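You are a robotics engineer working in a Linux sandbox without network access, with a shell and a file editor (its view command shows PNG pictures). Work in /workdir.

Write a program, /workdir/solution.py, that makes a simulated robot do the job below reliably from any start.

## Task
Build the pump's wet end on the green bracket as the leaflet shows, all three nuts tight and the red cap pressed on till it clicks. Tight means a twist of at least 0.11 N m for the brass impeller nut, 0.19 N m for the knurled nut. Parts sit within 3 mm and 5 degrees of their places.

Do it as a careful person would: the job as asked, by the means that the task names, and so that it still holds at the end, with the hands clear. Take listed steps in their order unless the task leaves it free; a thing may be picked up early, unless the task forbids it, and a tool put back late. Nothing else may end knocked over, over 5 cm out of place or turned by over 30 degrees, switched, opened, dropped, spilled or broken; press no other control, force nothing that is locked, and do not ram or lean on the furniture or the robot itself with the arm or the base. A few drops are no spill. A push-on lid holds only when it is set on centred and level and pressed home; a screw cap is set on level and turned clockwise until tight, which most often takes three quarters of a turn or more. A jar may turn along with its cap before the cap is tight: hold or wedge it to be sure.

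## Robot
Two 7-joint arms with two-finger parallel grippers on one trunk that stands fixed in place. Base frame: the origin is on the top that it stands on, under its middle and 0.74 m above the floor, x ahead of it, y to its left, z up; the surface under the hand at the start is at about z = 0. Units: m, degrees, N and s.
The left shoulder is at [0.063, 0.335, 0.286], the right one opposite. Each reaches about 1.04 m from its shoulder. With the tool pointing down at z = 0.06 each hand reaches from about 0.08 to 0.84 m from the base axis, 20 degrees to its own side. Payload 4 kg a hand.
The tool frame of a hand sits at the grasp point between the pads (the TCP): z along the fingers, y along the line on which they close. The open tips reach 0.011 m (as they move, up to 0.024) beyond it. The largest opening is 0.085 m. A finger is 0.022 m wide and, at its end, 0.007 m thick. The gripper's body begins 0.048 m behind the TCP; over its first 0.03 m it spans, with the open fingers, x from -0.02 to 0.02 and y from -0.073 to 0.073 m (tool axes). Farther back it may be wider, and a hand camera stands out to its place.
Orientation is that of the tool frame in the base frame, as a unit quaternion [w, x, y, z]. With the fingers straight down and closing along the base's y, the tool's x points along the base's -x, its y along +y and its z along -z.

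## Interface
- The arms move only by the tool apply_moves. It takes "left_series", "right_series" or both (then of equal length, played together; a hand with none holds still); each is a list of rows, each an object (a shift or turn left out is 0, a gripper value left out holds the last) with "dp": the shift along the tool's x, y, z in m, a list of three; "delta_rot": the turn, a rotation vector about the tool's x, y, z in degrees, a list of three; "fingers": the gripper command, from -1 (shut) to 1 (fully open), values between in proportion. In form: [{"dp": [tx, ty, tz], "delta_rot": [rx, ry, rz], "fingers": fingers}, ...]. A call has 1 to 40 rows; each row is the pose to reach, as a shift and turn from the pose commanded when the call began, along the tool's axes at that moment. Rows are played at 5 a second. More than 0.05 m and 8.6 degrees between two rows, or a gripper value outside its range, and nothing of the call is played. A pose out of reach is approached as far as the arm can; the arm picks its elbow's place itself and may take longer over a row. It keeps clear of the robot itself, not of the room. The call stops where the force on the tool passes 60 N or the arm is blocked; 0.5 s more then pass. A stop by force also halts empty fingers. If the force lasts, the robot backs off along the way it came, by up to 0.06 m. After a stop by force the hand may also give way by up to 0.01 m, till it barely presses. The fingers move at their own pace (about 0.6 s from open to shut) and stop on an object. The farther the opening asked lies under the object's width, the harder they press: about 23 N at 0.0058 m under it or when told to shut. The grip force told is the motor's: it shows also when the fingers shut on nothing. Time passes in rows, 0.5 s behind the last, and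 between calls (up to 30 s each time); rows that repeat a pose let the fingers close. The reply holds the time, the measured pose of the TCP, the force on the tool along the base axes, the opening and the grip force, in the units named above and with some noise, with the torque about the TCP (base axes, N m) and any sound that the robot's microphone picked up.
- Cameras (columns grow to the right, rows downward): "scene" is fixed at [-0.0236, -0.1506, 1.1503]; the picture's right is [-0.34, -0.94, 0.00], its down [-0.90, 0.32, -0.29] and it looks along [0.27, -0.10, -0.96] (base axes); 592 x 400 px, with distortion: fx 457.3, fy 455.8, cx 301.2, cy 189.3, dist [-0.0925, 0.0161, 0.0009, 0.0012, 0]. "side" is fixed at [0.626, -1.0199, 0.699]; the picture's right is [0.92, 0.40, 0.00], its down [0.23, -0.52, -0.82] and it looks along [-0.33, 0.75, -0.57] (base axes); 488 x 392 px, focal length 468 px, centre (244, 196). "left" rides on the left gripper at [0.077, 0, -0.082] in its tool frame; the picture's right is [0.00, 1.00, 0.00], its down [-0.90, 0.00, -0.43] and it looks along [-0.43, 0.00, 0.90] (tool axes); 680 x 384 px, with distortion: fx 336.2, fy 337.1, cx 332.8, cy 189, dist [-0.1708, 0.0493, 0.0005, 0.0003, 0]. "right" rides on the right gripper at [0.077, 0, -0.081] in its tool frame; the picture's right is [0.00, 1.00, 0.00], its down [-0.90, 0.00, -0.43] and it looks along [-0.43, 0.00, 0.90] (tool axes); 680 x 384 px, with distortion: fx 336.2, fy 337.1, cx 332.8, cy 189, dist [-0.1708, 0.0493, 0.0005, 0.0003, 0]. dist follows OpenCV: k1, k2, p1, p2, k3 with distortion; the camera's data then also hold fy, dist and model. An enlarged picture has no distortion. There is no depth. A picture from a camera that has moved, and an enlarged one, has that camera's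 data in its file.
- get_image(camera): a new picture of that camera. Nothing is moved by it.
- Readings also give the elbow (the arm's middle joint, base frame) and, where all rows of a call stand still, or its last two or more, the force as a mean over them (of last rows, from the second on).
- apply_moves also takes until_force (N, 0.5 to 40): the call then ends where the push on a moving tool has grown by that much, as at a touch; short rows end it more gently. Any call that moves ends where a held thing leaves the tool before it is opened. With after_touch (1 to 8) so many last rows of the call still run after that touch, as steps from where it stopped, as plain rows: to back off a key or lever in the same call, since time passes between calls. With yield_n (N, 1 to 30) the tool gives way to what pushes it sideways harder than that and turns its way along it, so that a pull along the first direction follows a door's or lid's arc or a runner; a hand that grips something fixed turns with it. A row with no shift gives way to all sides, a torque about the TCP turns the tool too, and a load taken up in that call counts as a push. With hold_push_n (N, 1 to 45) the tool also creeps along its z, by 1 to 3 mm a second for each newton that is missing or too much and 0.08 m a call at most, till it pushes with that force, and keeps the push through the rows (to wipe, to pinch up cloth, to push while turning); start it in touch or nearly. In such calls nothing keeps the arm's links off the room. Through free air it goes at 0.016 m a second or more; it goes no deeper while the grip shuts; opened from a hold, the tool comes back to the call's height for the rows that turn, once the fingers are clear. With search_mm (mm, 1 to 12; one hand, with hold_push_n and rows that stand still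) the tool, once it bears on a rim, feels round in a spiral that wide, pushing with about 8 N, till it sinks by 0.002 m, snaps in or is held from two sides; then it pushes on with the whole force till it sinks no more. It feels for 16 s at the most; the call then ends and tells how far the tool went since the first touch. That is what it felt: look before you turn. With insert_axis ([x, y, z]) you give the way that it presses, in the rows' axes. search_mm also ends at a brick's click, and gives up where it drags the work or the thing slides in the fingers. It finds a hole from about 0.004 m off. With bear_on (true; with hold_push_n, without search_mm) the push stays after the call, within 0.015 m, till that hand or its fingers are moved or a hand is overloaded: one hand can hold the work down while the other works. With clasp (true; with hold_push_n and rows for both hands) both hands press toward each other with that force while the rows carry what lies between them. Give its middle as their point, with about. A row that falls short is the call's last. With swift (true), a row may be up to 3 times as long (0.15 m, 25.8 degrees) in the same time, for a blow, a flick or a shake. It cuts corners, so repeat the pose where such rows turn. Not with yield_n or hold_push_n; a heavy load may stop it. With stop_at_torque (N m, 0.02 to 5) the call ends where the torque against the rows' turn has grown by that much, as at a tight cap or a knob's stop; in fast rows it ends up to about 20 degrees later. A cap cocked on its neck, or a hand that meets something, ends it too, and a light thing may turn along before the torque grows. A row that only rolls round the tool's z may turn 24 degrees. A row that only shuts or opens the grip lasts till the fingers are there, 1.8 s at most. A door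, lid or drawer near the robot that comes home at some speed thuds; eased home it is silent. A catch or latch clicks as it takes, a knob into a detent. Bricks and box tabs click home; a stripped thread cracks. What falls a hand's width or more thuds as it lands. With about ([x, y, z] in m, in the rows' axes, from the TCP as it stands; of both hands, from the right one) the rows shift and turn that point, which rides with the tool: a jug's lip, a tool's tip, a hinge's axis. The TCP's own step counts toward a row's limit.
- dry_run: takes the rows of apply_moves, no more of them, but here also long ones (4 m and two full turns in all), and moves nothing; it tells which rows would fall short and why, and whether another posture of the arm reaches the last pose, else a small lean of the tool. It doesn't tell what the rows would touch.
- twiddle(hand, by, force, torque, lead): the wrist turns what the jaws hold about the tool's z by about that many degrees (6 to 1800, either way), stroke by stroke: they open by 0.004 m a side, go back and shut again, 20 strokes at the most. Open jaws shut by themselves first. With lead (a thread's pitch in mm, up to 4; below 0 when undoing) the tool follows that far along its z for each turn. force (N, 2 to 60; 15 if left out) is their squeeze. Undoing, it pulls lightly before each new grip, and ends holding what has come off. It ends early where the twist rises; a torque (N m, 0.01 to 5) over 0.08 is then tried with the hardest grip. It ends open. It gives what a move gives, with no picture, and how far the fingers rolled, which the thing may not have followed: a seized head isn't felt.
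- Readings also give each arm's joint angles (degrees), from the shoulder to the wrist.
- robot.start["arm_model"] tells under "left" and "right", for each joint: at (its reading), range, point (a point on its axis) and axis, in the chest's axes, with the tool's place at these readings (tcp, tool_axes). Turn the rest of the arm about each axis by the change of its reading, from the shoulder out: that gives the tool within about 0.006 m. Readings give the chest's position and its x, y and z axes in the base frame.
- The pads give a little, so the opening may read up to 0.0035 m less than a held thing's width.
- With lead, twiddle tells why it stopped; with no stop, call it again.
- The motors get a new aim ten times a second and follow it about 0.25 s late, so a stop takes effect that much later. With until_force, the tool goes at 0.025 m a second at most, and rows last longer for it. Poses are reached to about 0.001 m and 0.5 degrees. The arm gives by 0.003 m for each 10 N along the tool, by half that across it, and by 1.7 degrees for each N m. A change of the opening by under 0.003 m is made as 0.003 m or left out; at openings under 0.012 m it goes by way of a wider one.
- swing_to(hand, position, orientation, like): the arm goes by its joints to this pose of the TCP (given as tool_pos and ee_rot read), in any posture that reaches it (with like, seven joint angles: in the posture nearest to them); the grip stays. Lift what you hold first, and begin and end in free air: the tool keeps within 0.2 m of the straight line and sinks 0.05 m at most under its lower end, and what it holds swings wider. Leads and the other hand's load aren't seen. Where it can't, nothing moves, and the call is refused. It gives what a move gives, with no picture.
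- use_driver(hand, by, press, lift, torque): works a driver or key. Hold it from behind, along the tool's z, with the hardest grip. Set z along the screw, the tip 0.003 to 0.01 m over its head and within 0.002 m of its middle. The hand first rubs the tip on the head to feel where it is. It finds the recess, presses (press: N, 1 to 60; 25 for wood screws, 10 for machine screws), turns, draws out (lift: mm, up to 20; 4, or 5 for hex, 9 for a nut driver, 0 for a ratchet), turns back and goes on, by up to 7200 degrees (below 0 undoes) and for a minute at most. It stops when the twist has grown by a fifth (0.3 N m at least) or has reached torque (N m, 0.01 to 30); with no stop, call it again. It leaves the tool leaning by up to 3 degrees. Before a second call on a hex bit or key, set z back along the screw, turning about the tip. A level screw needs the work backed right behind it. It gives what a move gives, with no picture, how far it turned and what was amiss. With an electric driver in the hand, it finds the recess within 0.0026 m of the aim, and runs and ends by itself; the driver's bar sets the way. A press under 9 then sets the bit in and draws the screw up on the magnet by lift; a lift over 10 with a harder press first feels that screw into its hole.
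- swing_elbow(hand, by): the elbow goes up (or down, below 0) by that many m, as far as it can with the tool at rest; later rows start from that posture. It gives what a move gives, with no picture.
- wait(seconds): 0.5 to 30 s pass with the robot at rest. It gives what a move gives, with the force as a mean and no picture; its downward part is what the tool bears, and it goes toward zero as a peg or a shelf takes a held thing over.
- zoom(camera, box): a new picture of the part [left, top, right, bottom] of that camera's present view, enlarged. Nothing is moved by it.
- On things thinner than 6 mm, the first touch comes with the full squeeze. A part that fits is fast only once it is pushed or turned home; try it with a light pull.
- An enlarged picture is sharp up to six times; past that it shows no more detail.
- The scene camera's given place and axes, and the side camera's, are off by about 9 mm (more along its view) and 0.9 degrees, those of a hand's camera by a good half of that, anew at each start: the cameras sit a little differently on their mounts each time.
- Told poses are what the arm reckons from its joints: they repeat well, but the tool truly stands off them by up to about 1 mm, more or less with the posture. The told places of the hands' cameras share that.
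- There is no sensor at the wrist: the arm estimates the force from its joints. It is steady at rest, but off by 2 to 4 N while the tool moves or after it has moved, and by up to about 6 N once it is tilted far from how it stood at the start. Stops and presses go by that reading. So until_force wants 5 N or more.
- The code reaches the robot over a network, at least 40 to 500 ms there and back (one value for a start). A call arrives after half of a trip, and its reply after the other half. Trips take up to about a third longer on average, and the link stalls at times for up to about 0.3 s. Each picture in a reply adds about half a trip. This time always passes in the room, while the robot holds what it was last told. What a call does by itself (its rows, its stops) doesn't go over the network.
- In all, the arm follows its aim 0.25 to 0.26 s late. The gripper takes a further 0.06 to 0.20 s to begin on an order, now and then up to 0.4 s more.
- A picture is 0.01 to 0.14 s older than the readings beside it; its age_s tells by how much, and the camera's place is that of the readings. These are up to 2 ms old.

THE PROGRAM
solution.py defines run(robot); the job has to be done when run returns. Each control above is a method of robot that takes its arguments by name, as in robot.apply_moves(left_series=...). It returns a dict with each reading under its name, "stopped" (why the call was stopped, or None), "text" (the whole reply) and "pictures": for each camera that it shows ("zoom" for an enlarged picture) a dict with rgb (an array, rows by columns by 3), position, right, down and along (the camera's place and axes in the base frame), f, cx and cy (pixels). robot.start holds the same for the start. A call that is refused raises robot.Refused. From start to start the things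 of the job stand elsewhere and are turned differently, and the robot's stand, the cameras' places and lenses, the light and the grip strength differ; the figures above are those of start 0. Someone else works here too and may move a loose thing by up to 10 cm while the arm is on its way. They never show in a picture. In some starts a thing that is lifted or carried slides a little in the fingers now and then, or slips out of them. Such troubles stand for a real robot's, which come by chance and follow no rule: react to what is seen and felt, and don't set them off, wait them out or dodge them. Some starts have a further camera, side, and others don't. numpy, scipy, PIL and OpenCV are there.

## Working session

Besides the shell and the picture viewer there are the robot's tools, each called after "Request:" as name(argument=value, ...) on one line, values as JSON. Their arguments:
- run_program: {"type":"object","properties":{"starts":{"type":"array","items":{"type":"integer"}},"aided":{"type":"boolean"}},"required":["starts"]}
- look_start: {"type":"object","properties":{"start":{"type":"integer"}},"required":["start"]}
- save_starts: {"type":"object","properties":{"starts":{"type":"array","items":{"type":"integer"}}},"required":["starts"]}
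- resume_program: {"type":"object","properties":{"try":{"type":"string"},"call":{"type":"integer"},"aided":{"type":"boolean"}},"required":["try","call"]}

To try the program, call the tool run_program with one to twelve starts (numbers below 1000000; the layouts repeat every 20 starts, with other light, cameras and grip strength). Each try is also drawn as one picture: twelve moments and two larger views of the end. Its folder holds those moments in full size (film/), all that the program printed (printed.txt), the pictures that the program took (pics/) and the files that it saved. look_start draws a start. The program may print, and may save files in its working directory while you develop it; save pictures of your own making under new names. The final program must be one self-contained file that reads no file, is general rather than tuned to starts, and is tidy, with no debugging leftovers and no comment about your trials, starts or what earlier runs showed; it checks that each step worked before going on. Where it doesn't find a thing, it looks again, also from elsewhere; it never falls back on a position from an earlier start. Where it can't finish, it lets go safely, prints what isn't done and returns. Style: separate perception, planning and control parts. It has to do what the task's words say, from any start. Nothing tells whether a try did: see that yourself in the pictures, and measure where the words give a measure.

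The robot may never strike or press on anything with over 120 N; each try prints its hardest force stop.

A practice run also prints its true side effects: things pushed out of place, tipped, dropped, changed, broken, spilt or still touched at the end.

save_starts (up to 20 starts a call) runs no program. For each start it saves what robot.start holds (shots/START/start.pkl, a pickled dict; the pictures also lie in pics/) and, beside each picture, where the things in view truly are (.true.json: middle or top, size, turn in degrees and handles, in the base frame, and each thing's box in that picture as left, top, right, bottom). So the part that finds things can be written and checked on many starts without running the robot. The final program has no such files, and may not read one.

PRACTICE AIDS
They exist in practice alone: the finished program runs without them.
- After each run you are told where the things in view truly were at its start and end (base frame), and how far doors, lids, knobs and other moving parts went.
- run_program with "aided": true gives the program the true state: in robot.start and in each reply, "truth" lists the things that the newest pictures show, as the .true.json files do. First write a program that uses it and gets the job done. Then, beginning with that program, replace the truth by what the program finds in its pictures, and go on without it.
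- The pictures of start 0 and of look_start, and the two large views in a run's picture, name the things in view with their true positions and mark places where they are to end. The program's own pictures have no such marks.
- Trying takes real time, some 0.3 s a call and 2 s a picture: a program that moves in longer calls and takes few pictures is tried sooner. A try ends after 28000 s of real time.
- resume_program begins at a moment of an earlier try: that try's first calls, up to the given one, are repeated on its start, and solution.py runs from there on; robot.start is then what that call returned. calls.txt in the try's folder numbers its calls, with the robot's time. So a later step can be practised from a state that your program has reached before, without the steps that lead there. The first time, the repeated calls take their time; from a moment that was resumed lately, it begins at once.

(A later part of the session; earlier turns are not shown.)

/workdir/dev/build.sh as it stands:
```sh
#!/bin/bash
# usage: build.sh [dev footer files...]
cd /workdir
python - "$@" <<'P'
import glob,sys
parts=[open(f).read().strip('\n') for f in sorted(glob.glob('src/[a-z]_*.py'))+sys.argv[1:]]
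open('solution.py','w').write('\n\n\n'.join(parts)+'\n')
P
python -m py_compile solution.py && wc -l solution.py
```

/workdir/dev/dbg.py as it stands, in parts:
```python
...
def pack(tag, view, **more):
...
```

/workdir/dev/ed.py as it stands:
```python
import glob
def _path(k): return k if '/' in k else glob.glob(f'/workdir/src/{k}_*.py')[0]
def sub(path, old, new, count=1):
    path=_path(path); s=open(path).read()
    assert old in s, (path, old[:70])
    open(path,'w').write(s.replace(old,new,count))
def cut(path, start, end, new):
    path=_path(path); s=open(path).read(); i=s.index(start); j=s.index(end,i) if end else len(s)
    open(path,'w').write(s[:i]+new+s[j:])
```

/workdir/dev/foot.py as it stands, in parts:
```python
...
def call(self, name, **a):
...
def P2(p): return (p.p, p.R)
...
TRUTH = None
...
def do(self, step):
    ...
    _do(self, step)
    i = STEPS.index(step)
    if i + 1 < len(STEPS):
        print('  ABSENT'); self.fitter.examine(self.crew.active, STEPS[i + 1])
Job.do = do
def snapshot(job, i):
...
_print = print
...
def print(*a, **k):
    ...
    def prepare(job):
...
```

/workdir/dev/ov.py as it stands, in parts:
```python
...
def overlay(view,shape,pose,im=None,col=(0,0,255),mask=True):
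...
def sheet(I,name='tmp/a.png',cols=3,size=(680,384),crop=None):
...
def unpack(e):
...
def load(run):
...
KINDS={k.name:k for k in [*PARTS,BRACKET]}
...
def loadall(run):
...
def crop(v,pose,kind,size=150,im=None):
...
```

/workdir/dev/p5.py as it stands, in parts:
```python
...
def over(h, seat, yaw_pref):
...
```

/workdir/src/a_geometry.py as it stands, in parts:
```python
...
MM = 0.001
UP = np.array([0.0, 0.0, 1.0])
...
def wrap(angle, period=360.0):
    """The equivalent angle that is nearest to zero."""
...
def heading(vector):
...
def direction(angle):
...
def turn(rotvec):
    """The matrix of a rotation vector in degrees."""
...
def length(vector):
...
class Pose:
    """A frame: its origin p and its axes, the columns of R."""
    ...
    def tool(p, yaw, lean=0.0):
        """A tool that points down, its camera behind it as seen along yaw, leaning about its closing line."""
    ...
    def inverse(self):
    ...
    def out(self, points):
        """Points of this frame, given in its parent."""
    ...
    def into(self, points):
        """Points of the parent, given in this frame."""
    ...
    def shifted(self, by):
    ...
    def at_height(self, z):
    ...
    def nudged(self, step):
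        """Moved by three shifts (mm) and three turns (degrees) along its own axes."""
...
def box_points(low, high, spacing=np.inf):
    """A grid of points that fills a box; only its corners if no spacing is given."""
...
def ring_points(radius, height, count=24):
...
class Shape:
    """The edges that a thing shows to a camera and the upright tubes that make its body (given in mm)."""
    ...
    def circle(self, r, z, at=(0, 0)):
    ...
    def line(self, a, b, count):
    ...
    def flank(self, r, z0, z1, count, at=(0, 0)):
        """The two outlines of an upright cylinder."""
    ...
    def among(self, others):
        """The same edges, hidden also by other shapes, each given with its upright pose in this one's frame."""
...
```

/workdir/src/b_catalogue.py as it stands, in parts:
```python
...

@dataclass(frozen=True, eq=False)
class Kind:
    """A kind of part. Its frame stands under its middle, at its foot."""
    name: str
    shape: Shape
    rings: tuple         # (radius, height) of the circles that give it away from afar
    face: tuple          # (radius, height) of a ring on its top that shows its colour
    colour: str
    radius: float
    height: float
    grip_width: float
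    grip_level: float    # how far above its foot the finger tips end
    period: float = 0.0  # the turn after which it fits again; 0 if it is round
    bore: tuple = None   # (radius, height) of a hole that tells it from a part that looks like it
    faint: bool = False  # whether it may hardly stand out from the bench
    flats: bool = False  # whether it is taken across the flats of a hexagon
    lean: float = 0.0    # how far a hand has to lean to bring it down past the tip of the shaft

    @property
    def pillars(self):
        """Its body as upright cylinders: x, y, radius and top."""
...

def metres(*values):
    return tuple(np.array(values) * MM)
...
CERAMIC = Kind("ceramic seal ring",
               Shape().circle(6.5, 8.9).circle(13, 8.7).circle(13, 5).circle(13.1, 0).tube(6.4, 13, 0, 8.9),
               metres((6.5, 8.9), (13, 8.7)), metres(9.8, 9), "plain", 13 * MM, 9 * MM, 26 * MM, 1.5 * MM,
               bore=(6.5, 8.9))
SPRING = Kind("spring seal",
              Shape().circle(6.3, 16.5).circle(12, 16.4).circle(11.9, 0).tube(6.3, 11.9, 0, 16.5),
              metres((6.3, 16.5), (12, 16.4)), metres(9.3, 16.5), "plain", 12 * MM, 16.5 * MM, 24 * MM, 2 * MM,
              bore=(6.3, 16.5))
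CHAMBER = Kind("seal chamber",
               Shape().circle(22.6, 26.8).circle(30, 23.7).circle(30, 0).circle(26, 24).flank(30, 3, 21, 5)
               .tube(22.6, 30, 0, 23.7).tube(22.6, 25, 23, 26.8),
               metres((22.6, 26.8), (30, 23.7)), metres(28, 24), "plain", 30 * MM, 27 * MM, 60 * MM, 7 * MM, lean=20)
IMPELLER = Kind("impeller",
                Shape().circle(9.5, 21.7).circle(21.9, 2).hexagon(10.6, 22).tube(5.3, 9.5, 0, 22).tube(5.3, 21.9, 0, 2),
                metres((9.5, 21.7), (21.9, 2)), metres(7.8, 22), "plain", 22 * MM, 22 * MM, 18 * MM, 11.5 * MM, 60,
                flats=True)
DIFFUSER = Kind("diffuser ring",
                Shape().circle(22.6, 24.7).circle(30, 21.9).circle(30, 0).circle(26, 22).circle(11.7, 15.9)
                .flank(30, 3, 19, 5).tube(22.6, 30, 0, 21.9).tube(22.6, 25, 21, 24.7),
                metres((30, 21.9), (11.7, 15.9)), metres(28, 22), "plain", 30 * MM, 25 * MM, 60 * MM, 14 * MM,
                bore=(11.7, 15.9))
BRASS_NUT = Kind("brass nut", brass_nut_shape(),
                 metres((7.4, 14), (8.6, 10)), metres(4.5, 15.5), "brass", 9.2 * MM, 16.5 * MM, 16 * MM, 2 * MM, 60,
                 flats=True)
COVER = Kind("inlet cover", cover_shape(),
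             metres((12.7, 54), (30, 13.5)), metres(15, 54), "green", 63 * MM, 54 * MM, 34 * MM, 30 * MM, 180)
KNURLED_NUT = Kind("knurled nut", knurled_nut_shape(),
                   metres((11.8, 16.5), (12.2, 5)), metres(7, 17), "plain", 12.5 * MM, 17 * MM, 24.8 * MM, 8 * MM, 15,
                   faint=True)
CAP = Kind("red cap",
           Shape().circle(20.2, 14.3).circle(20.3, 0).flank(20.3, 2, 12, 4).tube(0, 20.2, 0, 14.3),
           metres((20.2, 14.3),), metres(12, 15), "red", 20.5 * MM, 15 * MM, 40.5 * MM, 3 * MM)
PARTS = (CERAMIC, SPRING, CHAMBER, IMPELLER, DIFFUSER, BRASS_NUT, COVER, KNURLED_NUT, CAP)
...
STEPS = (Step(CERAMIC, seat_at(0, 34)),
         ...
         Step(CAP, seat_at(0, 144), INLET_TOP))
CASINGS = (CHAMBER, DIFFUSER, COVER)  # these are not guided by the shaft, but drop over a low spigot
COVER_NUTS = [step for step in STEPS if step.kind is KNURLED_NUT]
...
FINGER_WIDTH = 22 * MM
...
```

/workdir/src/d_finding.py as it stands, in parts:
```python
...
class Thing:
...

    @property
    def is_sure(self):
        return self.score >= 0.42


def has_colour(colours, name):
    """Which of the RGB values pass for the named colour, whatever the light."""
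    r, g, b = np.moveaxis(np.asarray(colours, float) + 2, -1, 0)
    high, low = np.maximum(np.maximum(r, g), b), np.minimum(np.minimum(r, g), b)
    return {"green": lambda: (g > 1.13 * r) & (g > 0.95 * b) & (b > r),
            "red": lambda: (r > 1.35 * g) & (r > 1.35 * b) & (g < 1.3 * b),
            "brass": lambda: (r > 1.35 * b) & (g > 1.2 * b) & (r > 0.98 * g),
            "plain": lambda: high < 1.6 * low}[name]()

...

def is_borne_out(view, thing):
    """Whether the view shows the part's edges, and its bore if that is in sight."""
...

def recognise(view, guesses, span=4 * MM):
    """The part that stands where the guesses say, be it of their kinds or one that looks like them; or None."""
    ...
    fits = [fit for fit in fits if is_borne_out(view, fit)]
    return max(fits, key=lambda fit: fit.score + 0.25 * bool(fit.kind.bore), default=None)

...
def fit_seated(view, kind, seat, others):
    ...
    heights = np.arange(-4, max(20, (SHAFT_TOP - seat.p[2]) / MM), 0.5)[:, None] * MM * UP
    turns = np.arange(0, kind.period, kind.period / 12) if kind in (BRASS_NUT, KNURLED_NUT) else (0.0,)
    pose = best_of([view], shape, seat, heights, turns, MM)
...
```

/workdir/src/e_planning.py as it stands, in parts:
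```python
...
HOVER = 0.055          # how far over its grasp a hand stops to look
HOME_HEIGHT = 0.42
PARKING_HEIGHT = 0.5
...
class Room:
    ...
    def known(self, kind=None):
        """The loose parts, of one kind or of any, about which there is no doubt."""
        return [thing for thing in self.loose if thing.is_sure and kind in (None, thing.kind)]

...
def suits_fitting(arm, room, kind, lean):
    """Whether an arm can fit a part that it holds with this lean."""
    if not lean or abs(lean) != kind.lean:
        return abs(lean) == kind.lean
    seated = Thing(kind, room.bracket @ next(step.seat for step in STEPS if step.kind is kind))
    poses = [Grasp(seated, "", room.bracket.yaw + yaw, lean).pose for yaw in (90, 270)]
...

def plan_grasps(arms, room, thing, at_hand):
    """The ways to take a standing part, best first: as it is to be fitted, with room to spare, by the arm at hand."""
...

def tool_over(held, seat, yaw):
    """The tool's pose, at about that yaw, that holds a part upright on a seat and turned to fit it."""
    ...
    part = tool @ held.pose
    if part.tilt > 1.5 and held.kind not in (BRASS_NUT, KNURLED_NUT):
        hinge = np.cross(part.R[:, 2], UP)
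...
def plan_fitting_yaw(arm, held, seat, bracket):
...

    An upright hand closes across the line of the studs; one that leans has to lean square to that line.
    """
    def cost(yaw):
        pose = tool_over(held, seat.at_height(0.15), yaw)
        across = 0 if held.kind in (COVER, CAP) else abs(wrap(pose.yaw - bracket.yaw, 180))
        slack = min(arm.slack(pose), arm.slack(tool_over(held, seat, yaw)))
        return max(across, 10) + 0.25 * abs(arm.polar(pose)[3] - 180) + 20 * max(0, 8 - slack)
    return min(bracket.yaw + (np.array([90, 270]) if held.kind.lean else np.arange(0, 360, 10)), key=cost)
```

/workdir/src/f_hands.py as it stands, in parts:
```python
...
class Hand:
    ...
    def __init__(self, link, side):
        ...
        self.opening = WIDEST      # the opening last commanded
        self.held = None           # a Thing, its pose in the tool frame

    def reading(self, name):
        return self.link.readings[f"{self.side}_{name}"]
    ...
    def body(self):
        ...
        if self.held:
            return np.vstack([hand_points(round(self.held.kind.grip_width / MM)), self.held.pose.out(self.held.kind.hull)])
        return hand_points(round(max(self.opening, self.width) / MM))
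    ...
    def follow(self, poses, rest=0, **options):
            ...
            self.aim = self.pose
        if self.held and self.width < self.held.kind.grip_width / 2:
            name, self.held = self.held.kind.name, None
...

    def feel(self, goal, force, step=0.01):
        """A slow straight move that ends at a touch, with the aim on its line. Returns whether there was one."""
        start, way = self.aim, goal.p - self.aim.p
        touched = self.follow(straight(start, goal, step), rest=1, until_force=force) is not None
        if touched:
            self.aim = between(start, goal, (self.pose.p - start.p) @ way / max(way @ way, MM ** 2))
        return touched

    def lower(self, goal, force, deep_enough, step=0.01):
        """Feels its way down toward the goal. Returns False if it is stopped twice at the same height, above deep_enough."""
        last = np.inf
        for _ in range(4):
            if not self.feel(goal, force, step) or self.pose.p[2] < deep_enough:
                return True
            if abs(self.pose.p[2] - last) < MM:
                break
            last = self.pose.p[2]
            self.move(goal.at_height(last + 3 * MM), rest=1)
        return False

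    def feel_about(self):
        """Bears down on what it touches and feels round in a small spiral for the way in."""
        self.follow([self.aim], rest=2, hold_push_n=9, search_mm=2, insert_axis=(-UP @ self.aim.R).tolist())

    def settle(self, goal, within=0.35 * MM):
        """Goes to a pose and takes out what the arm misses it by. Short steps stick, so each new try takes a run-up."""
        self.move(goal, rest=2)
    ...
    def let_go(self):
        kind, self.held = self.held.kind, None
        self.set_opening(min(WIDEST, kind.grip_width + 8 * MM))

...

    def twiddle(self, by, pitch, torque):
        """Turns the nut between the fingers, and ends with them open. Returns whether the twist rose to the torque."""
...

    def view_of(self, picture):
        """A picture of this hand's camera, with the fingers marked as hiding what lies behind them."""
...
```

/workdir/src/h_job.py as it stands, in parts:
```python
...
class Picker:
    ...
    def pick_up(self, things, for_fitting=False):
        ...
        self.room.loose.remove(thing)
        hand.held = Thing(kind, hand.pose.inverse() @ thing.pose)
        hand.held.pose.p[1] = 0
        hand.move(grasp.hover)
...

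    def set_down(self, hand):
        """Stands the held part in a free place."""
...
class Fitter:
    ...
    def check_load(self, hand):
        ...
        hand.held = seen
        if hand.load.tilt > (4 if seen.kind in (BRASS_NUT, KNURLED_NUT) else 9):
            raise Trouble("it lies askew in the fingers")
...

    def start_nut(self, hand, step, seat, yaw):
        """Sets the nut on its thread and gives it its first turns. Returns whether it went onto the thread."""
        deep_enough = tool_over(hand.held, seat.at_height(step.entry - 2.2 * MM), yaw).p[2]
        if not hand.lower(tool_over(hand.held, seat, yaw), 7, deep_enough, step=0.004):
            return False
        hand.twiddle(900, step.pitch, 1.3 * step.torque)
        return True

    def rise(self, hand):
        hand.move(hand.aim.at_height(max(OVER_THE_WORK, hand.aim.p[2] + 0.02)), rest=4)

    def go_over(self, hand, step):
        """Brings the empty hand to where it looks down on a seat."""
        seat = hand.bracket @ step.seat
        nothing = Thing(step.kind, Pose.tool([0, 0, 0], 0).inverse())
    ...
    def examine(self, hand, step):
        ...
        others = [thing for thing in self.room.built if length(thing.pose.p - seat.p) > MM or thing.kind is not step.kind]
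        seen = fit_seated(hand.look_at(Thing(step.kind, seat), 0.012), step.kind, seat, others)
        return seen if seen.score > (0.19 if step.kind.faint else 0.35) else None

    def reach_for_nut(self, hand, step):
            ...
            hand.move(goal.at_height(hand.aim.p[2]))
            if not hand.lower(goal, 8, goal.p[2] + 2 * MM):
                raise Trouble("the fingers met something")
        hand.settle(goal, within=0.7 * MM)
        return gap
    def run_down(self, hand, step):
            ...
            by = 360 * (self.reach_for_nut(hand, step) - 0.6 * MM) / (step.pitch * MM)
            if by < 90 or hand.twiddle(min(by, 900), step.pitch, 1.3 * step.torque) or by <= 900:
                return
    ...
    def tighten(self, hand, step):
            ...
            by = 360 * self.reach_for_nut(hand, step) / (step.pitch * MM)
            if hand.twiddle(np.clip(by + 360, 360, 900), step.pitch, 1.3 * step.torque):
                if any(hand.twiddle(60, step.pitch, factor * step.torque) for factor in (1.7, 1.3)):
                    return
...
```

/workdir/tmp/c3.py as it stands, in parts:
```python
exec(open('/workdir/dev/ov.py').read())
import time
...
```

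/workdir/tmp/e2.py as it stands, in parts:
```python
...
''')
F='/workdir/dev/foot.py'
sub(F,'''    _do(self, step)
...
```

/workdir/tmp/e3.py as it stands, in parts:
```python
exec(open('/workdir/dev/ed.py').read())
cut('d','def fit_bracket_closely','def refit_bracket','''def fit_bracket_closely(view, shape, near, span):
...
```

Request:
resume_program(try="021_start47", call=320, aided=true)

```text
start 47: the program ran to its end; ended at 472 s after 11 calls; force stops 0; side effects: none; picture: runs/022_start47/film.png
truly, at the start (base frame, m): ceramic seal ring middle [0.219, 0.173, 0.005], turned -39.0 degrees; spring seal middle [0.283, 0.228, 0.008], turned -140.0 degrees; steel seal chamber middle [0.173, 0.36, 0.014], turned 2.0 degrees; impeller middle [0.393, 0.288, 0.011], turned -95.0 degrees; impeller middle [0.32, 0.453, 0.011], turned -164.0 degrees; impeller middle [0.458, 0.217, 0.011], turned 151.0 degrees; diffuser ring middle [0.217, -0.032, 0.013], turned -48.0 degrees; diffuser ring middle [0.291, -0.36, 0.013], turned -8.0 degrees; inlet cover middle [0.358, -0.167, 0.027], turned -47.0 degrees; brass impeller nut middle [0.179, 0.119, 0.008], turned 91.0 degrees; knurled nut middle [0.131, -0.23, 0.009], turned -5.0 degrees; knurled nut middle [0.374, -0.279, 0.009], turned -49.0 degrees; red dust cap middle [0.449, -0.025, 0.008], turned -162.0 degrees; leaflet middle [0.626, 0.125, 0.133], turned -89.0 degrees
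truly, at the end (base frame, m): ceramic seal ring middle [0.32, 0.1, 0.038], turned 2.0 degrees; spring seal middle [0.32, 0.1, 0.051], turned -140.0 degrees; steel seal chamber middle [0.321, 0.1, 0.048], turned 77.0 degrees; impeller middle [0.32, 0.1, 0.093], turned -150.0 degrees; impeller middle [0.32, 0.1, 0.071], turned 90.0 degrees; impeller middle [0.32, 0.1, 0.115], turned 151.0 degrees; diffuser ring middle [0.32, 0.1, 0.071], turned 6.0 degrees; diffuser ring middle [0.321, 0.1, 0.093], turned -27.0 degrees; inlet cover middle [0.358, -0.167, 0.027], turned -47.0 degrees; brass impeller nut middle [0.32, 0.1, 0.141], turned 61.0 degrees; knurled nut middle [0.131, -0.23, 0.009], turned -5.0 degrees; knurled nut middle [0.374, -0.279, 0.009], turned -49.0 degrees; red dust cap middle [0.449, -0.025, 0.008], turned -162.0 degrees; leaflet middle [0.626, 0.125, 0.133], turned -89.0 degrees
start [319.5 100.4 160.7] -100 0.0159 [0.2, 0.1, -1.5] [([0.319, 0.099, 0.143], 0, -10.0)]
None [319.6  98.1 161.3] 90 0.0252 [0.6, 0.2, -0.7] [([0.32, 0.1, 0.141], 0, -179.0)]
None [320.2  99.  160.6] -269 0.0252 [-0.8, 0.8, -1.3] [([0.32, 0.1, 0.141], 0, 120.0)]
None [319.4  99.8 160.2] 31 0.0252 [-0.6, -0.1, 0.7] [([0.32, 0.1, 0.141], 0, 61.0)]
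real 22 cpu 0
```

```bash
cd /workdir && python - <<'P'
import re,glob,os
for d in sorted(glob.glob('runs/0*')):
    f=d+'/trace.txt' if os.path.exists(d+'/trace.txt') else d+'/printed.txt'
    L=open(f).read().split('\n'); out=[]; n=0
    for i,l in enumerate(L):
        m=re.match(r'  held (.*?) \[(.*?)\].*tilt=(\S+) s=(\S+) was \[(.*?)\]',l)
        if m:
            n+=1; a,b=eval(m[2]),eval(m[5])
            if abs(a[2]-b[2])>1.5 or abs(a[0]-b[0])>2: out.append(f'{m[1][:5]} slid {a[0]-b[0]:.1f},{a[2]-b[2]:.1f} t{m[3]} s{m[4]}')
        if 'left the fingers' in l and 'Trouble' in l:
            z=re.search(r' n=(\d+).*? p=\[.*?, .*?, (.*?)\]',L[i-1]); out.append('LOST '+l.split('the ')[1][:6]+(f' n={z[1]} z={z[2]}' if z else ''))
    if n>2 or out: print(d[5:],n,out)
P
```

```text
010_start3 4 []
012_start6 5 []
013_start6 7 ['impel slid 2.9,-1.3 t2.0 s0.63']
015_start12 13 []
016_start12 3 []
017_start40 21 ['knurl slid -4.1,-0.1 t11.4 s0.29']
017_start41 7 ['LOST diffus n=19 z=220.2']
017_start45 27 []
017_start49 6 ['seal  slid -0.1,2.7 t0.5 s0.78', 'diffu slid 1.3,2.1 t0.1 s0.80']
021_start42 13 []
021_start43 11 ['impel slid 2.1,-0.2 t2.0 s0.61', 'impel slid 2.8,-0.9 t2.7 s0.65', 'impel slid 2.1,-0.2 t2.2 s0.66', 'LOST knurle n=2 z=88.2']
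021_start44 11 ['diffu slid -0.6,6.8 t0.4 s0.77', 'LOST knurle n=2 z=87.2']
021_start47 9 []
021_start48 12 []
```

```bash
cd /workdir && cat > tmp/c4.py <<'P'
exec(open('/workdir/dev/ov.py').read())
from collections import defaultdict
R=defaultdict(list)
for f in sorted(glob.glob('/workdir/runs/021_*/log.pkl')):
    T=open(f.replace('log.pkl','trace.txt')).read().split('\n')
    ab=[T[i-1].strip()=='ABSENT' for i,l in enumerate(T) if l.startswith('  seated')]
    L=[e for e in pickle.load(open(f,'rb')) if e['tag']=='seated']
    assert len(L)==len(ab)
    for e,a in zip(L,ab):
        k=KINDS[e['kind']]; v=unpack(e); p=Pose(*e['pose']); seat=Pose(*e['seat'])
        others=[(KINDS[n].shape,seat.inverse()@Pose(*q)) for n,q in e['others']]
        ring=Shape().circle(*k.rings[0][:1]and np.array(k.rings[0])/MM).among([(k.shape,Pose())]+others)
        R[k.name,a].append((e['score'],match_score([v],ring,p),colour_share(v,k,p)))
for k in PARTS:
    for a in (False,True):
        x=np.array(R[k.name,a])
        if len(x): print(k.name[:10].ljust(10),'absent ' if a else 'present',len(x),'score',x[:,0].min().round(2),x[:,0].max().round(2),'ring',np.sort(x[:,1])[[0,min(1,len(x)-1),-1]],'col',x[:,2].min().round(1),x[:,2].max().round(1))
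P
python tmp/c4.py
```

```text
ceramic se present 5 score 0.78 0.79 ring [0.44 0.44 0.52] col 0.9 1.0
spring sea present 5 score 0.68 0.76 ring [0.53 0.55 0.64] col 0.8 0.9
spring sea absent  5 score 0.16 0.27 ring [0.12 0.14 0.39] col 0.6 0.9
seal chamb present 5 score 0.73 0.81 ring [0.85 0.86 0.88] col 1.0 1.0
seal chamb absent  5 score 0.11 0.12 ring [0.05 0.05 0.12] col 0.1 0.4
impeller   present 15 score 0.5 0.7 ring [0.3  0.34 0.68] col 1.0 1.0
impeller   absent  15 score 0.2 0.48 ring [0.01 0.01 0.24] col 0.8 1.0
diffuser r present 10 score 0.6 0.74 ring [0.6  0.65 0.79] col 1.0 1.0
diffuser r absent  10 score 0.23 0.33 ring [0.19 0.19 0.26] col 0.7 0.9
brass nut  present 13 score 0.15 0.62 ring [0.14 0.38 0.57] col 0.0 1.0
brass nut  absent  5 score 0.16 0.18 ring [0.12 0.15 0.17] col 0.0 0.2
inlet cove present 4 score 0.61 0.64 ring [0.78 0.82 0.91] col 1.0 1.0
inlet cove absent  4 score 0.11 0.2 ring [0.02 0.05 0.13] col 0.0 0.0
knurled nu present 21 score 0.23 0.83 ring [0.15 0.17 0.67] col 1.0 1.0
knurled nu absent  8 score 0.01 0.1 ring [0.   0.   0.13] col 0.0 1.0
red cap    present 1 score 0.8 0.8 ring [0.77 0.77 0.77] col 1.0 1.0
red cap    absent  1 score 0.09 0.09 ring [0.16 0.16 0.16] col 0.0 0.0
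```

```bash
cd /workdir && python - <<'P'
s=open('tmp/c4.py').read()
s=s.replace("        R[k.name,a].append((e['score'],match_score([v],ring,p),","""        ring=k.shape.among(others); up=ring.points[:,2]>k.height/2; ring.points,ring.tangents,ring.flanks=ring.points[up],ring.tangents[up],[]
        if k is IMPELLER:
            ring=Shape().circle(9.5,21.7).flank(9.5,12,20,8).among([(k.shape,Pose())]+others)
        R[k.name,a].append((e['score'],match_score([v],ring,p),""")
s+='''
I=[]
for f in sorted(glob.glob('/workdir/runs/021_*/log.pkl'))[:2]:
    for e in [e for e in pickle.load(open(f,'rb')) if e['tag']=='seated' and e['kind']=='impeller']:
        v=unpack(e); I.append(tag(crop(v,Pose(*e['pose']),IMPELLER,250,overlay(v,IMPELLER.shape,Pose(*e['pose']),mask=False)),'%.2f'%e['score']))
sheet(I,cols=6,size=(250,250))
'''
exec(s)
P
```

```text
ceramic se present 5 score 0.78 0.79 ring [0.74 0.75 0.76] col 0.9 1.0
spring sea present 5 score 0.68 0.76 ring [0.6  0.69 0.73] col 0.8 0.9
spring sea absent  5 score 0.16 0.27 ring [0.06 0.08 0.21] col 0.6 0.9
seal chamb present 5 score 0.73 0.81 ring [0.79 0.81 0.84] col 1.0 1.0
seal chamb absent  5 score 0.11 0.12 ring [0.13 0.13 0.15] col 0.1 0.4
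impeller   present 15 score 0.5 0.7 ring [0.39 0.39 0.71] col 1.0 1.0
impeller   absent  15 score 0.2 0.48 ring [0.01 0.01 0.18] col 0.8 1.0
diffuser r present 10 score 0.6 0.74 ring [0.62 0.64 0.74] col 1.0 1.0
diffuser r absent  10 score 0.23 0.33 ring [0.2  0.21 0.26] col 0.7 0.9
brass nut  present 13 score 0.15 0.62 ring [0.15 0.51 0.63] col 0.0 1.0
brass nut  absent  5 score 0.16 0.18 ring [0.14 0.15 0.17] col 0.0 0.2
inlet cove present 4 score 0.61 0.64 ring [0.71 0.71 0.76] col 1.0 1.0
inlet cove absent  4 score 0.11 0.2 ring [0.05 0.07 0.13] col 0.0 0.0
knurled nu present 21 score 0.23 0.83 ring [0.19 0.21 0.83] col 1.0 1.0
knurled nu absent  8 score 0.01 0.1 ring [0.   0.   0.12] col 0.0 1.0
red cap    present 1 score 0.8 0.8 ring [0.77 0.77 0.77] col 1.0 1.0
red cap    absent  1 score 0.09 0.09 ring [0.16 0.16 0.16] col 0.0 0.0
```

View /workdir/tmp/a.png

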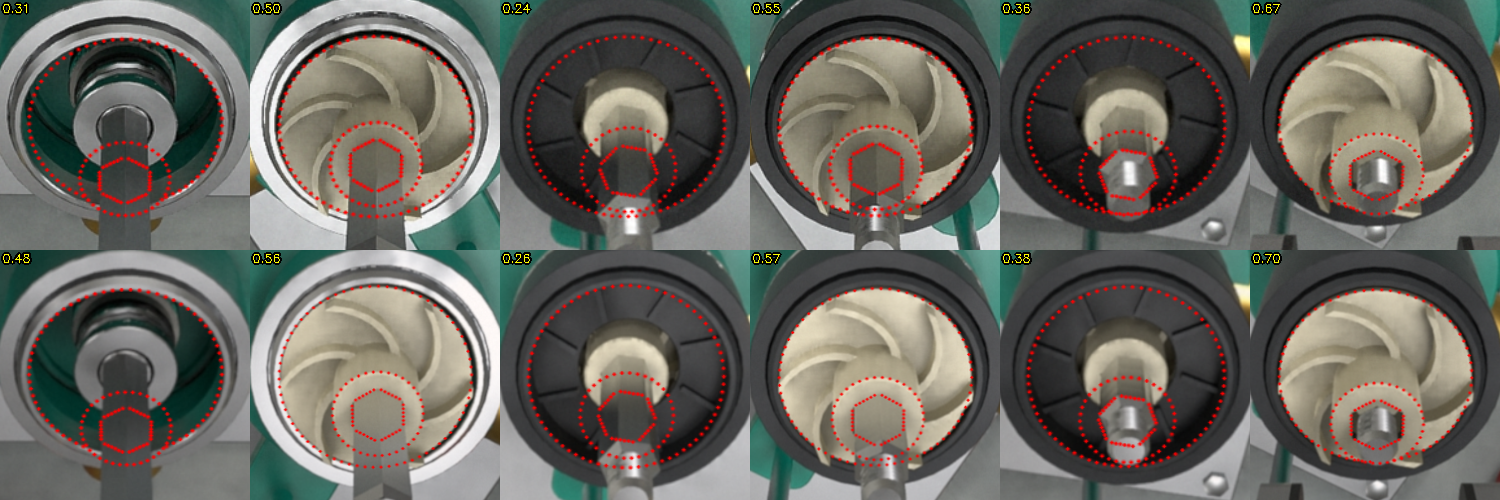

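```bash
cd /workdir && cat > tmp/e4.py <<'P'
exec(open('/workdir/dev/ed.py').read())
sub('b','''    bore: tuple = None   # (radius, height) of a hole that tells it from a part that looks like it''','''    mark: Shape = None   # edges that tell it from what looks like it''')
sub('b','bore=(6.5, 8.9))','mark=Shape().circle(6.5, 8.9))')
sub('b','bore=(6.3, 16.5))','mark=Shape().circle(6.3, 16.5))')
sub('b','bore=(11.7, 15.9))','mark=Shape().circle(11.7, 15.9))')
sub('b','''18 * MM, 11.5 * MM, 60,
                flats=True)''','''18 * MM, 11.5 * MM, 60,
                mark=Shape().circle(9.5, 21.7).flank(9.5, 12, 20, 8), flats=True)''')
sub('b','24.8 * MM, 8 * MM, 15,','24.8 * MM, 4.5 * MM, 15,')
cut('d','def is_borne_out','def recognise','''def is_borne_out(view, thing, least_if_faint=0.28):
    """Whether the view shows the part's edges, and its mark if that is in sight."""
    kind = thing.kind
    if not (thing.is_sure or kind.faint and thing.score > least_if_faint):
        return False
    if not kind.mark:
        return True
    mark = kind.mark.among([(kind.shape, Pose())])
    in_sight = len(view.edges(mark, thing.pose)[0]) > 0.6 * len(mark.points)
    return not in_sight or match_score([view], mark, thing.pose) > 0.25


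''')
sub('d','0.25 * bool(fit.kind.bore)','0.25 * bool(fit.kind.mark)')
sub('h','''        seen = fit_seated(hand.look_at(Thing(step.kind, seat), 0.012), step.kind, seat, others)
        return seen if seen.score > (0.19 if step.kind.faint else 0.35) else None''','''        view = hand.look_at(Thing(step.kind, seat), 0.012)
        seen = fit_seated(view, step.kind, seat, others)
        return seen if is_borne_out(view, seen, 0.16) else None''')

cut('f','    def feel(self','    def feel_about','''    def feel(self, goal, force, step=0.01):
        """A slow straight move that ends at a touch, with the aim on its line. Returns the touch's height, or None."""
        start, way = self.aim, goal.p - self.aim.p
        if not self.follow(straight(start, goal, step), rest=1, until_force=force):
            return None
        height = self.pose.p[2]
        self.follow([self.aim])
        self.aim = between(start, goal, (self.pose.p - start.p) @ way / max(way @ way, MM ** 2))
        return height

    def lower(self, goal, force, deep_enough, step=0.01):
        """Feels its way down toward the goal. Returns False if it is stopped twice at the same height, above deep_enough."""
        last = np.inf
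        for _ in range(4):
            height = self.feel(goal, force, step)
            if height is None or height < deep_enough:
                if height and self.pose.p[2] > height + 0.7 * MM:
                    self.move(self.aim.at_height(height + 0.3 * MM))
                return True
            if abs(height - last) < MM:
                break
            last = height
            self.move(goal.at_height(last + 3 * MM), rest=1)
        return False

''')
cut('f','    def twiddle(self','    def view_of','''    def roll(self, by):
        now = self.arm.polar(self.aim)
        stopped = self.follow(sweep(self.arm, [now, now + [0, 0, 0, by, 0]]), rest=1)
        if stopped:
            raise Trouble(stopped)

    def twiddle(self, by, pitch, torque):
        """Turns the nut between the open fingers. Returns whether the twist rose to the torque.

        The hand first goes back by whole flats, so that its strokes keep to the middle of the wrist's range.
        """
        flats = round((180 + np.sign(by) * min(abs(by), 180) / 2 - self.arm.polar(self.aim)[3]) / 60)
        if flats:
            self.roll(60 * flats)
        stopped = self.link.call("twiddle", hand=self.side, by=float(by), force=15, torque=torque, lead=pitch)["stopped"]
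        self.aim, self.opening = Pose.tool(self.pose.p, self.pose.yaw), self.width
        if stopped and "twist" not in stopped:
            raise Trouble(stopped)
        return bool(stopped)

''')
cut('h','    def start_nut','    def rise','''    def start_nut(self, hand, step, seat, yaw):
        """Presses the nut on its thread and gives it half a turn. Returns whether it went onto the thread."""
        deep_enough = tool_over(hand.held, seat.at_height(step.entry - 2.2 * MM), yaw).p[2]
        if not hand.lower(tool_over(hand.held, seat, yaw), 7, deep_enough, step=0.004):
            return False
        axis = Pose(hand.aim.out(hand.held.pose.p))
        hand.follow([axis.nudged([0, 0, 0, 0, 0, -by]) @ axis.inverse() @ hand.aim for by in range(8, 161, 8)], hold_push_n=5)
        print('  started', (hand.load.p - seat.p) * 1e3)
        if hand.pose.p[2] > deep_enough:
            return False
        hand.let_go()
        return True

''')
sub('h','''            if hand.twiddle(np.clip(by + 360, 360, 900), step.pitch, 1.3 * step.torque):
                if any(hand.twiddle(60, step.pitch, factor * step.torque) for factor in (1.7, 1.3)):''','''            if hand.twiddle(np.clip(by + 360, 360, 900), step.pitch, 1.15 * step.torque):
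                if any(hand.twiddle(60, step.pitch, factor * step.torque) for factor in (1.7, 1.15)):''')
sub('h','hand.twiddle(min(by, 900), step.pitch, 1.3 * step.torque)','hand.twiddle(min(by, 900), step.pitch, 1.15 * step.torque)')
sub('e','''    An upright hand closes across the line of the studs; one that leans has to lean square to that line.
    """
    def cost(yaw):
        pose = tool_over(held, seat.at_height(0.15), yaw)
        across = 0 if held.kind in (COVER, CAP) else abs(wrap(pose.yaw - bracket.yaw, 180))
        slack = min(arm.slack(pose), arm.slack(tool_over(held, seat, yaw)))
        return max(across, 10) + 0.25 * abs(arm.polar(pose)[3] - 180) + 20 * max(0, 8 - slack)
''','''    An upright hand closes across the line of the studs; one that leans has to lean square to that line.
    """
    middle = 260 if held.kind in NUTS else 180

    def cost(yaw):
        pose = tool_over(held, seat.at_height(0.15), yaw)
        across = 0 if held.kind in (COVER, CAP, *NUTS) else abs(wrap(pose.yaw - bracket.yaw, 180))
        slack = min(arm.slack(pose), arm.slack(tool_over(held, seat, yaw)))
        return max(across, 10) + 0.25 * abs(arm.polar(pose)[3] - middle) + 20 * max(0, 8 - slack)
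''')
sub('e','held.kind not in (BRASS_NUT, KNURLED_NUT)','held.kind not in NUTS')
sub('h','seen.kind in (BRASS_NUT, KNURLED_NUT)','seen.kind in NUTS')
sub('d','if kind in (BRASS_NUT, KNURLED_NUT)','if kind in NUTS')
sub('b','CASINGS = (','NUTS = (BRASS_NUT, KNURLED_NUT)\nCASINGS = (')
sub('h','''            if not hand.lower(goal, 8, goal.p[2] + 2 * MM):
                raise Trouble("the fingers met something")
        hand.settle(goal, within=0.7 * MM)''','''            if not hand.lower(goal, 8, goal.p[2] + 2 * MM):
                raise Trouble("the fingers met something")
        hand.settle(goal, within=0.6 * MM)''')
sub('/workdir/dev/foot.py','''    i = STEPS.index(step)
    if i + 1 < len(STEPS):
        print('  ABSENT'); self.fitter.examine(self.crew.active, STEPS[i + 1])
''','')
P
python tmp/e4.py; cat > tmp/c5.py <<'P'
exec(open('/workdir/dev/ov.py').read())
x=[]
for run in (11,17,21):
  for e in loadall(run):
    if e['tag']=='rec' and e.get('kind')=='impeller':
        v=unpack(e); x.append(match_score([v],IMPELLER.mark.among([(IMPELLER.shape,Pose())]),Pose(*e['pose'])))
print(len(x),np.sort(x)[:25])
P
python tmp/c5.py
```

```text
148 [0.39 0.4  0.42 0.42 0.42 0.43 0.43 0.43 0.44 0.44 0.44 0.45 0.45 0.45 0.46 0.46 0.46 0.47 0.47 0.47 0.47 0.47 0.48 0.48 0.48]
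```

```bash
cd /workdir && cp -r src tmp/src_v2 && cat > tmp/e5.py <<'P'
exec(open('/workdir/dev/ed.py').read())
open(_path('a'),'a').write('''

class TippedShape:
    """A shape that lies in an attitude of its own within an upright frame; an upright tube round it stands for its body."""

    def __init__(self, shape, attitude, radius, height):
        self.shape, self.attitude, self.points = shape, attitude, attitude.out(shape.points)
        self.tubes = [np.array([0, 0, 0, radius, 0, height])]

    def edges_seen_from(self, eye):
        points, tangents = self.shape.edges_seen_from(self.attitude.into(eye))
        return self.attitude.out(points), tangents @ self.attitude.R.T
''')
sub('b','''    @property
    def pillars(self):''','''    @property
    def part(self):
        """The kind that it is when it stands upright."""
        return self

    @property
    def pillars(self):''')
sub('b','''    lean: float = 0.0    # how far a hand has to lean to bring it down past the tip of the shaft
''','''    lean: float = 0.0    # how far a hand has to lean to bring it down past the tip of the shaft
    attitude: Pose = Pose()  # the pose of the part itself in this frame
    waist: float = 0.0   # the point of the part's own axis under which this frame stands
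''')
sub('b','''def metres(''','''@dataclass(frozen=True, eq=False)
class TippedKind(Kind):
    """A part that has fallen over. Unless it is upside down, its top points along the frame's x."""
    part: Kind = None


def tipped(kind, tilt, waist, width, shape, spin=0.0, **changes):
    """The part at rest at a tilt, showing this shape. It is taken at a waist of this width (both in mm)."""
    R = turn([0, tilt, 0]) @ turn(UP * spin)
    hull = (kind.hull - UP * waist * MM) @ R.T
    raised, attitude = -hull[:, 2].min(), Pose(-R[:, 2] * waist * MM - UP * hull[:, 2].min(), R)
    radius, height = np.linalg.norm(hull[:, :2], axis=1).max(), np.ptp(hull[:, 2])
    return TippedKind(kind.name, TippedShape(shape, attitude, radius, height), (), (0, raised), kind.colour, radius, height,
                      width * MM, max(1.5 * MM, raised - 8 * MM), 0 if tilt == 180 else 360,
                      attitude=attitude, waist=waist * MM, part=kind, **changes)


def metres(''')
sub('b','''

@dataclass(frozen=True, eq=False)
class Step:''','''TIPPED = [tipped(kind, tilt, waist, width, kind.shape, spin) for kind, waist, width, spin, tilts in (
    (CERAMIC, 4.5, 26, 0, (90, 180)), (SPRING, 8, 24, 0, (90, 180)), (CHAMBER, 12, 60, 0, (90, 180)),
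    (IMPELLER, 2, 44, 0, (122, 180)), (DIFFUSER, 11, 60, 0, (90, 180)), (BRASS_NUT, 6, 18, 30, (90,)),
    (COVER, 40, 34, 90, (108, 180)), (KNURLED_NUT, 10.5, 24.8, 0, (90, 180)), (CAP, 7.5, 40.5, 0, (90, 180))) for tilt in tilts]


@dataclass(frozen=True, eq=False)
class Step:''')

cut('e','''    @property
    def pose(self):
        """The part's axis runs''','''    @property
    def hover''','''    @property
    def pose(self):
        """The pads' lowest corner ends at the part's grip level, and the part's middle lies between them."""
        kind, tool = self.thing.kind, Pose.tool([0, 0, 0], self.yaw, self.lean)
        low_side = -1 if self.lean > 0 else 1
        if not self.lean:
            inward = FINGER_WIDTH / 2
        else:
            inward = 20 * MM if abs(self.lean) == kind.lean else 9 * MM * np.tan(np.radians(45 - abs(self.lean)))
        corner = self.thing.pose.p - direction(self.yaw) * low_side * inward + UP * kind.grip_level
        return tool.shifted(corner - tool.out([low_side * FINGER_WIDTH / 2, 0, tip_reach(kind.grip_width)]))

''')
sub('e','''    if not lean or abs(lean) != kind.lean:
        return abs(lean) == kind.lean
''','''    if kind is not kind.part or abs(lean) != kind.lean:
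        return False
    if not lean:
        return True
''')
cut('e','def plan_grasps(','def tool_over','''def plan_righting(part):
    """For a part with this pose in the tool frame: the lean at which to set it down, and a price for how it then lies.

    It is stood upright, or nearly so, if the hand can lean that far; else it is laid on its side.
    """
    upright = np.degrees(np.arctan2(part.R[0, 2], -part.R[2, 2]))
    choices = [(float(np.clip(wanted, *LEAN_RANGE)), wanted, price)
               for wanted, price in ((upright, 0), (upright - 90, 70), (upright + 90, 70))]
    return min(((lean, price + 2 * abs(wrap(wanted - lean))) for lean, wanted, price in choices), key=lambda choice: choice[1])


def plan_grasps(arms, room, thing, at_hand):
    """The ways to take a part, best first: as it is to be fitted or righted, with room to spare, by the arm at hand."""
    kind, grasps = thing.kind, []
    yaws = thing.pose.yaw + np.arange(0, 360, 180 if kind.period == 360 else 60 if kind.flats else 15)
    leans = (0, 12, -12, 20, -20, 30, -30) if kind is kind.part else (0, -12, -20, -30, 20, 35, 45, 52, 60)
    for (side, arm), lean in product(arms.items(), leans):
        suits = suits_fitting(arm, room, kind, lean)
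        for yaw in yaws:
            grasp = Grasp(thing, side, yaw, lean)
            slack = min(arm.slack(grasp.pose), arm.slack(grasp.hover))
            if slack < 0:
                continue
            body = hand_points(round(grasp.opening / MM))
            gap = min(room.clearance(grasp.pose.shifted(UP * rise).out(body), thing) for rise in (0, HOVER))
            if gap > 0:
                righting = plan_righting(grasp.pose.inverse() @ thing.pose @ kind.attitude)[1]
                cost = ((0 if suits else 60 + abs(lean) / 2 + 2 * righting) + 12 * (side != at_hand) + 2 * max(0, 8 - slack)
                        + 500 * MM / (gap + 4 * MM) + 0.06 * abs(arm.polar(grasp.pose)[3] - 180))
                grasps.append(Grasp(thing, side, yaw, lean, cost, suits))
    return sorted(grasps, key=lambda grasp: grasp.cost)


def plan_set_down(arm, room, held, body, near, lean):
    """The tool's pose at this lean that sets the held part down in a free place within easy reach; or None."""
    best, best_cost = None, np.inf
    height = -Pose.tool([0, 0, 0], 0, lean).out(body)[:, 2].min()
    for place in room.bracket.out(box_points((-0.36, -0.2, 0), (0.36, 0.12, 0), 0.03)[::2]):
        reach = length((place - arm.shoulder)[:2])
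        free = room.clearance(ring_points(held.kind.radius, 0.003, 8) + place) if 0.3 < reach < 0.62 else 0
        for yaw in range(60, 301, 30) if free > 0.02 else ():
            tool = Pose.tool([0, 0, 0], heading(place - arm.shoulder) + yaw, lean)
            pose = tool.shifted(place - tool.out(held.pose.p)).at_height(height)
            cost = 1 / min(free, 0.08) + 10 * length(place - near) + 0.01 * abs(yaw - 180)
            if cost < best_cost and min(arm.slack(pose), arm.slack(pose.shifted(UP * HOVER))) > 5:
                if room.clearance(pose.out(body)) > 0.018:
                    best, best_cost = pose, cost
    return best


def at_rest(kind, pose):
    """What becomes of a part that is let go in this pose, just over the bench."""
    rest = min([kind] + [other for other in TIPPED if other.part is kind], key=lambda other: abs(other.attitude.tilt - pose.tilt))
    return Thing(rest, Pose.upright(pose.out(UP * rest.waist) * [1, 1, 0], pose.yaw if rest is kind else heading(pose.R[:, 2])))


''')
sub('e','''HOME_HEIGHT = 0.42''','''LEAN_RANGE = (-30, 60)  # how far a hand can lean at the bench: with its camera under it, and over it
HOME_HEIGHT = 0.42''')
sub('e','kind in (None, thing.kind)]','kind in (None, thing.kind.part)]')
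cut('h','    def set_down(self','''

# ====''','''    def set_down(self, hand, lean=None):
        """Leaves the held part in a free place, upright if the hand can lean that far."""
        lean = plan_righting(hand.held.pose)[0] if lean is None else lean
        goal = plan_set_down(hand.arm, self.room, hand.held, hand.body, hand.pose.p, lean)
        if goal is None:
            raise Trouble("there is no free place to set it down")
        self.crew.travel(hand, goal.shifted(UP * 0.02))
        hand.lower(goal.shifted(-UP * 2 * MM), 6, goal.p[2] + 2 * MM, step=0.005)
        thing = at_rest(hand.held.kind, hand.load)
        hand.let_go()
        self.room.loose.append(thing)
        hand.move(hand.aim.shifted(UP * HOVER))
        return thing
''')
sub('h','''        hand.held = Thing(kind, hand.pose.inverse() @ thing.pose)
''','''        hand.held, hand.grip = Thing(kind.part, hand.pose.inverse() @ thing.pose @ kind.attitude), hand.width
''')
sub('f','''        self.held = None           # a Thing, its pose in the tool frame
''','''        self.held = None           # a Thing, its pose in the tool frame
        self.grip = 0.0            # the opening at which it was taken
''')
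sub('f','hand_points(round(self.held.kind.grip_width / MM))','hand_points(round(self.grip / MM))')
sub('f','self.width < self.held.kind.grip_width / 2','self.width < self.grip / 2')
sub('f','''        kind, self.held = self.held.kind, None
        self.set_opening(min(WIDEST, kind.grip_width + 8 * MM))''','''        self.held = None
        self.set_opening(min(WIDEST, self.grip + 9 * MM))''')
P
python tmp/e5.py; cat > tmp/exp.py <<'P'
def tr(kind, p):
    T = TRUTH['things'] if isinstance(TRUTH, dict) else TRUTH
    T = [t for t in T if {'seal chamber': 'chamber', 'inlet cover': 'cover', 'impeller': 'impeller'}.get(kind.name, kind.name.split()[0]) in t['name'] and (kind is BRASS_NUT or 'brass' not in t['name'])]
    return min(T, key=lambda t: length(np.array(t['centre']) - p)) if T else None
def photo(job, hand, thing, tag):
    for yaw, lean, d in ((180, 20, .2), (130, -5, .16)):
        if job.crew.turn_eye(hand, thing.pose.p, yaw, lean, d):
            v = hand.look_at(thing, .012); t = tr(thing.kind.part, thing.pose.p)
            pack('tip', v, kind=thing.kind.name, tilt=thing.kind.attitude.tilt, pose=P2(thing.pose), truth=t)
    _print(tag, thing.kind.name, round(thing.kind.attitude.tilt), (thing.pose.p[:2] * 1e3).round(), t and (t['centre'], t['tilt']))
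    return t
def take(job, thing, leans):
    room = job.room; gs = []
    for side, arm in job.crew.arms.items():
        for lean in leans:
            for yaw in thing.pose.yaw + np.arange(0, 360, 180 if thing.kind.period == 360 else 60 if thing.kind.flats else 30):
                g = Grasp(thing, side, yaw, lean); s = min(arm.slack(g.pose), arm.slack(g.hover))
                if s > 3:
                    gap = room.clearance(g.pose.out(hand_points(round(g.opening / MM))), thing)
                    if gap > 0.002: gs.append(replace(g, cost=12 * (job.crew.active.side != side) + 1 / (gap + .004) * .5 + max(0, 10 - s)))
    for g in sorted(gs, key=lambda g: g.cost):
        hand = job.crew.hands[g.side]; job.scout.calibrate(hand); job.crew.engage(hand); hand.opening = g.opening
        if job.crew.try_to_go(hand, g.hover, [g.pose]): break
    else: raise Trouble('no grasp')
    if thing.kind is thing.kind.part: g = job.picker.spot(hand, g, 8 * MM); thing = g.thing
    hand.settle(g.pose.shifted(UP * .03), .7 * MM)
    ok = hand.lower(g.pose, 8, g.pose.p[2] + MM); hand.set_opening(0); room.loose.remove(thing)
    hand.held, hand.grip = Thing(thing.kind.part, hand.pose.inverse() @ thing.pose @ thing.kind.attitude), hand.width
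    hand.move(g.hover); print('  took', g.lean, ok, hand.width)
    return hand, g
def _run(robot):
    job = Job(robot); job.prepare()
    for kind in (KNURLED_NUT, CERAMIC, SPRING, BRASS_NUT, CAP, IMPELLER, DIFFUSER, CHAMBER, COVER):
        try:
            thing = job.room.known(kind)[0]
            hand, g = take(job, thing, (-30,) if kind is not IMPELLER else (-30,))
            thing = job.picker.set_down(hand, 60); t = photo(job, hand, thing, 'side')
            if kind in (BRASS_NUT, COVER): continue
            if t: thing.pose.p[:2] = t['centre'][:2] if kind is not IMPELLER else thing.pose.p[:2]
            # on to upside down: come from the foot's side
            gs = take.__globals__
            hand, g = take(job, thing, (-30,))
            up = np.degrees(np.arctan2(hand.held.pose.R[0, 2], -hand.held.pose.R[2, 2]))
            if up > 0:
                job.room.loose.append(thing); hand.move(g.pose); hand.let_go(); hand.move(g.hover)
                thing.pose = thing.pose.nudged([0, 0, 0, 0, 0, 0]); _print('  wrong side')
                hand, g = take(job, thing, (60,)); up = np.degrees(np.arctan2(hand.held.pose.R[0, 2], -hand.held.pose.R[2, 2]))
            thing = job.picker.set_down(hand, float(np.clip(wrap(up + 180), -30, 60))); photo(job, hand, thing, 'flip')
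        except Trouble as e:
            _print(kind.name, 'TROUBLE', e); job.get_clear()
P
python - <<'P'
s=open('/workdir/tmp/exp.py').read()
s=s.replace("def take(job, thing, leans):","def take(job, thing, leans, ok=lambda g: True):").replace("if s > 3:","if s > 3 and ok(g):")
a=s.index("            gs = take.__globals__"); b=s.index("            thing = job.picker.set_down(hand, float")
s=s[:a]+'''            ups = lambda P: np.degrees(np.arctan2(P.R[0, 2], -P.R[2, 2]))
            hand, g = take(job, thing, (-30, 60, -12, 30), lambda g: -33 < wrap(ups(g.pose.inverse() @ thing.pose @ thing.kind.attitude) + 180) < 63)
            up = ups(hand.held.pose)
'''+s[b:]
open('/workdir/tmp/exp.py','w').write(s)
P
dev/build.sh dev/dbg.py dev/foot.py tmp/exp.py; python -c "
exec(open('/workdir/dev/ov.py').read())
for k in TIPPED: print(k.name,round(k.attitude.tilt),np.round(np.array([k.radius,k.height,k.grip_level])*1e3,1),k.part.name)
for l in (0,12,-12,30,-30,60):
    g=Grasp(Thing(CERAMIC,Pose()),'',0,l); print(l,g.pose.out([[.011,0,tip_reach(.026)],[-.011,0,tip_reach(.026)]]).round(4).tolist())
g=Grasp(Thing(CHAMBER,Pose()),'',0,-20); print(g.pose.out([[.011,0,tip_reach(.06)],[-.011,0,tip_reach(.06)]]).round(4).tolist())
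"
```

```text
2199 solution.py
ceramic seal ring 90 [13.8 26.   5. ] ceramic seal ring
ceramic seal ring 180 [13.   8.9  1.5] ceramic seal ring
spring seal 90 [14.6 23.8  3.9] spring seal
spring seal 180 [11.9 16.5  1.5] spring seal
seal chamber 90 [32.3 60.  22. ] seal chamber
seal chamber 180 [30.  26.8  6.8] seal chamber
impeller 122 [22.  38.3 10.7] impeller
impeller 180 [21.9 22.  12. ] impeller
diffuser ring 90 [32. 60. 22.] diffuser ring
diffuser ring 180 [30.  24.7  5.7] diffuser ring
brass nut 90 [10.9 16.   1.5] brass nut
inlet cover 108 [70.8 61.4 12.5] inlet cover
inlet cover 180 [63. 54.  6.] inlet cover
knurled nut 90 [13.5 24.6  4.3] knurled nut
knurled nut 180 [12.3 17.   1.5] knurled nut
red cap 90 [21.5 40.4 12.2] red cap
red cap 180 [20.2 14.3  1.5] red cap
0 [[-0.011, 0.0, 0.0015], [0.011, 0.0, 0.0015]]
12 [[-0.0157, 0.0, 0.0061], [0.0058, 0.0, 0.0015]]
-12 [[-0.0058, 0.0, 0.0015], [0.0157, 0.0, 0.0061]]
30 [[-0.0166, 0.0, 0.0125], [0.0024, 0.0, 0.0015]]
-30 [[-0.0024, 0.0, 0.0015], [0.0166, 0.0, 0.0125]]
60 [[-0.0134, 0.0, 0.0206], [-0.0024, 0.0, 0.0015]]
[[-0.02, 0.0, 0.007], [0.0007, 0.0, 0.0145]]
```

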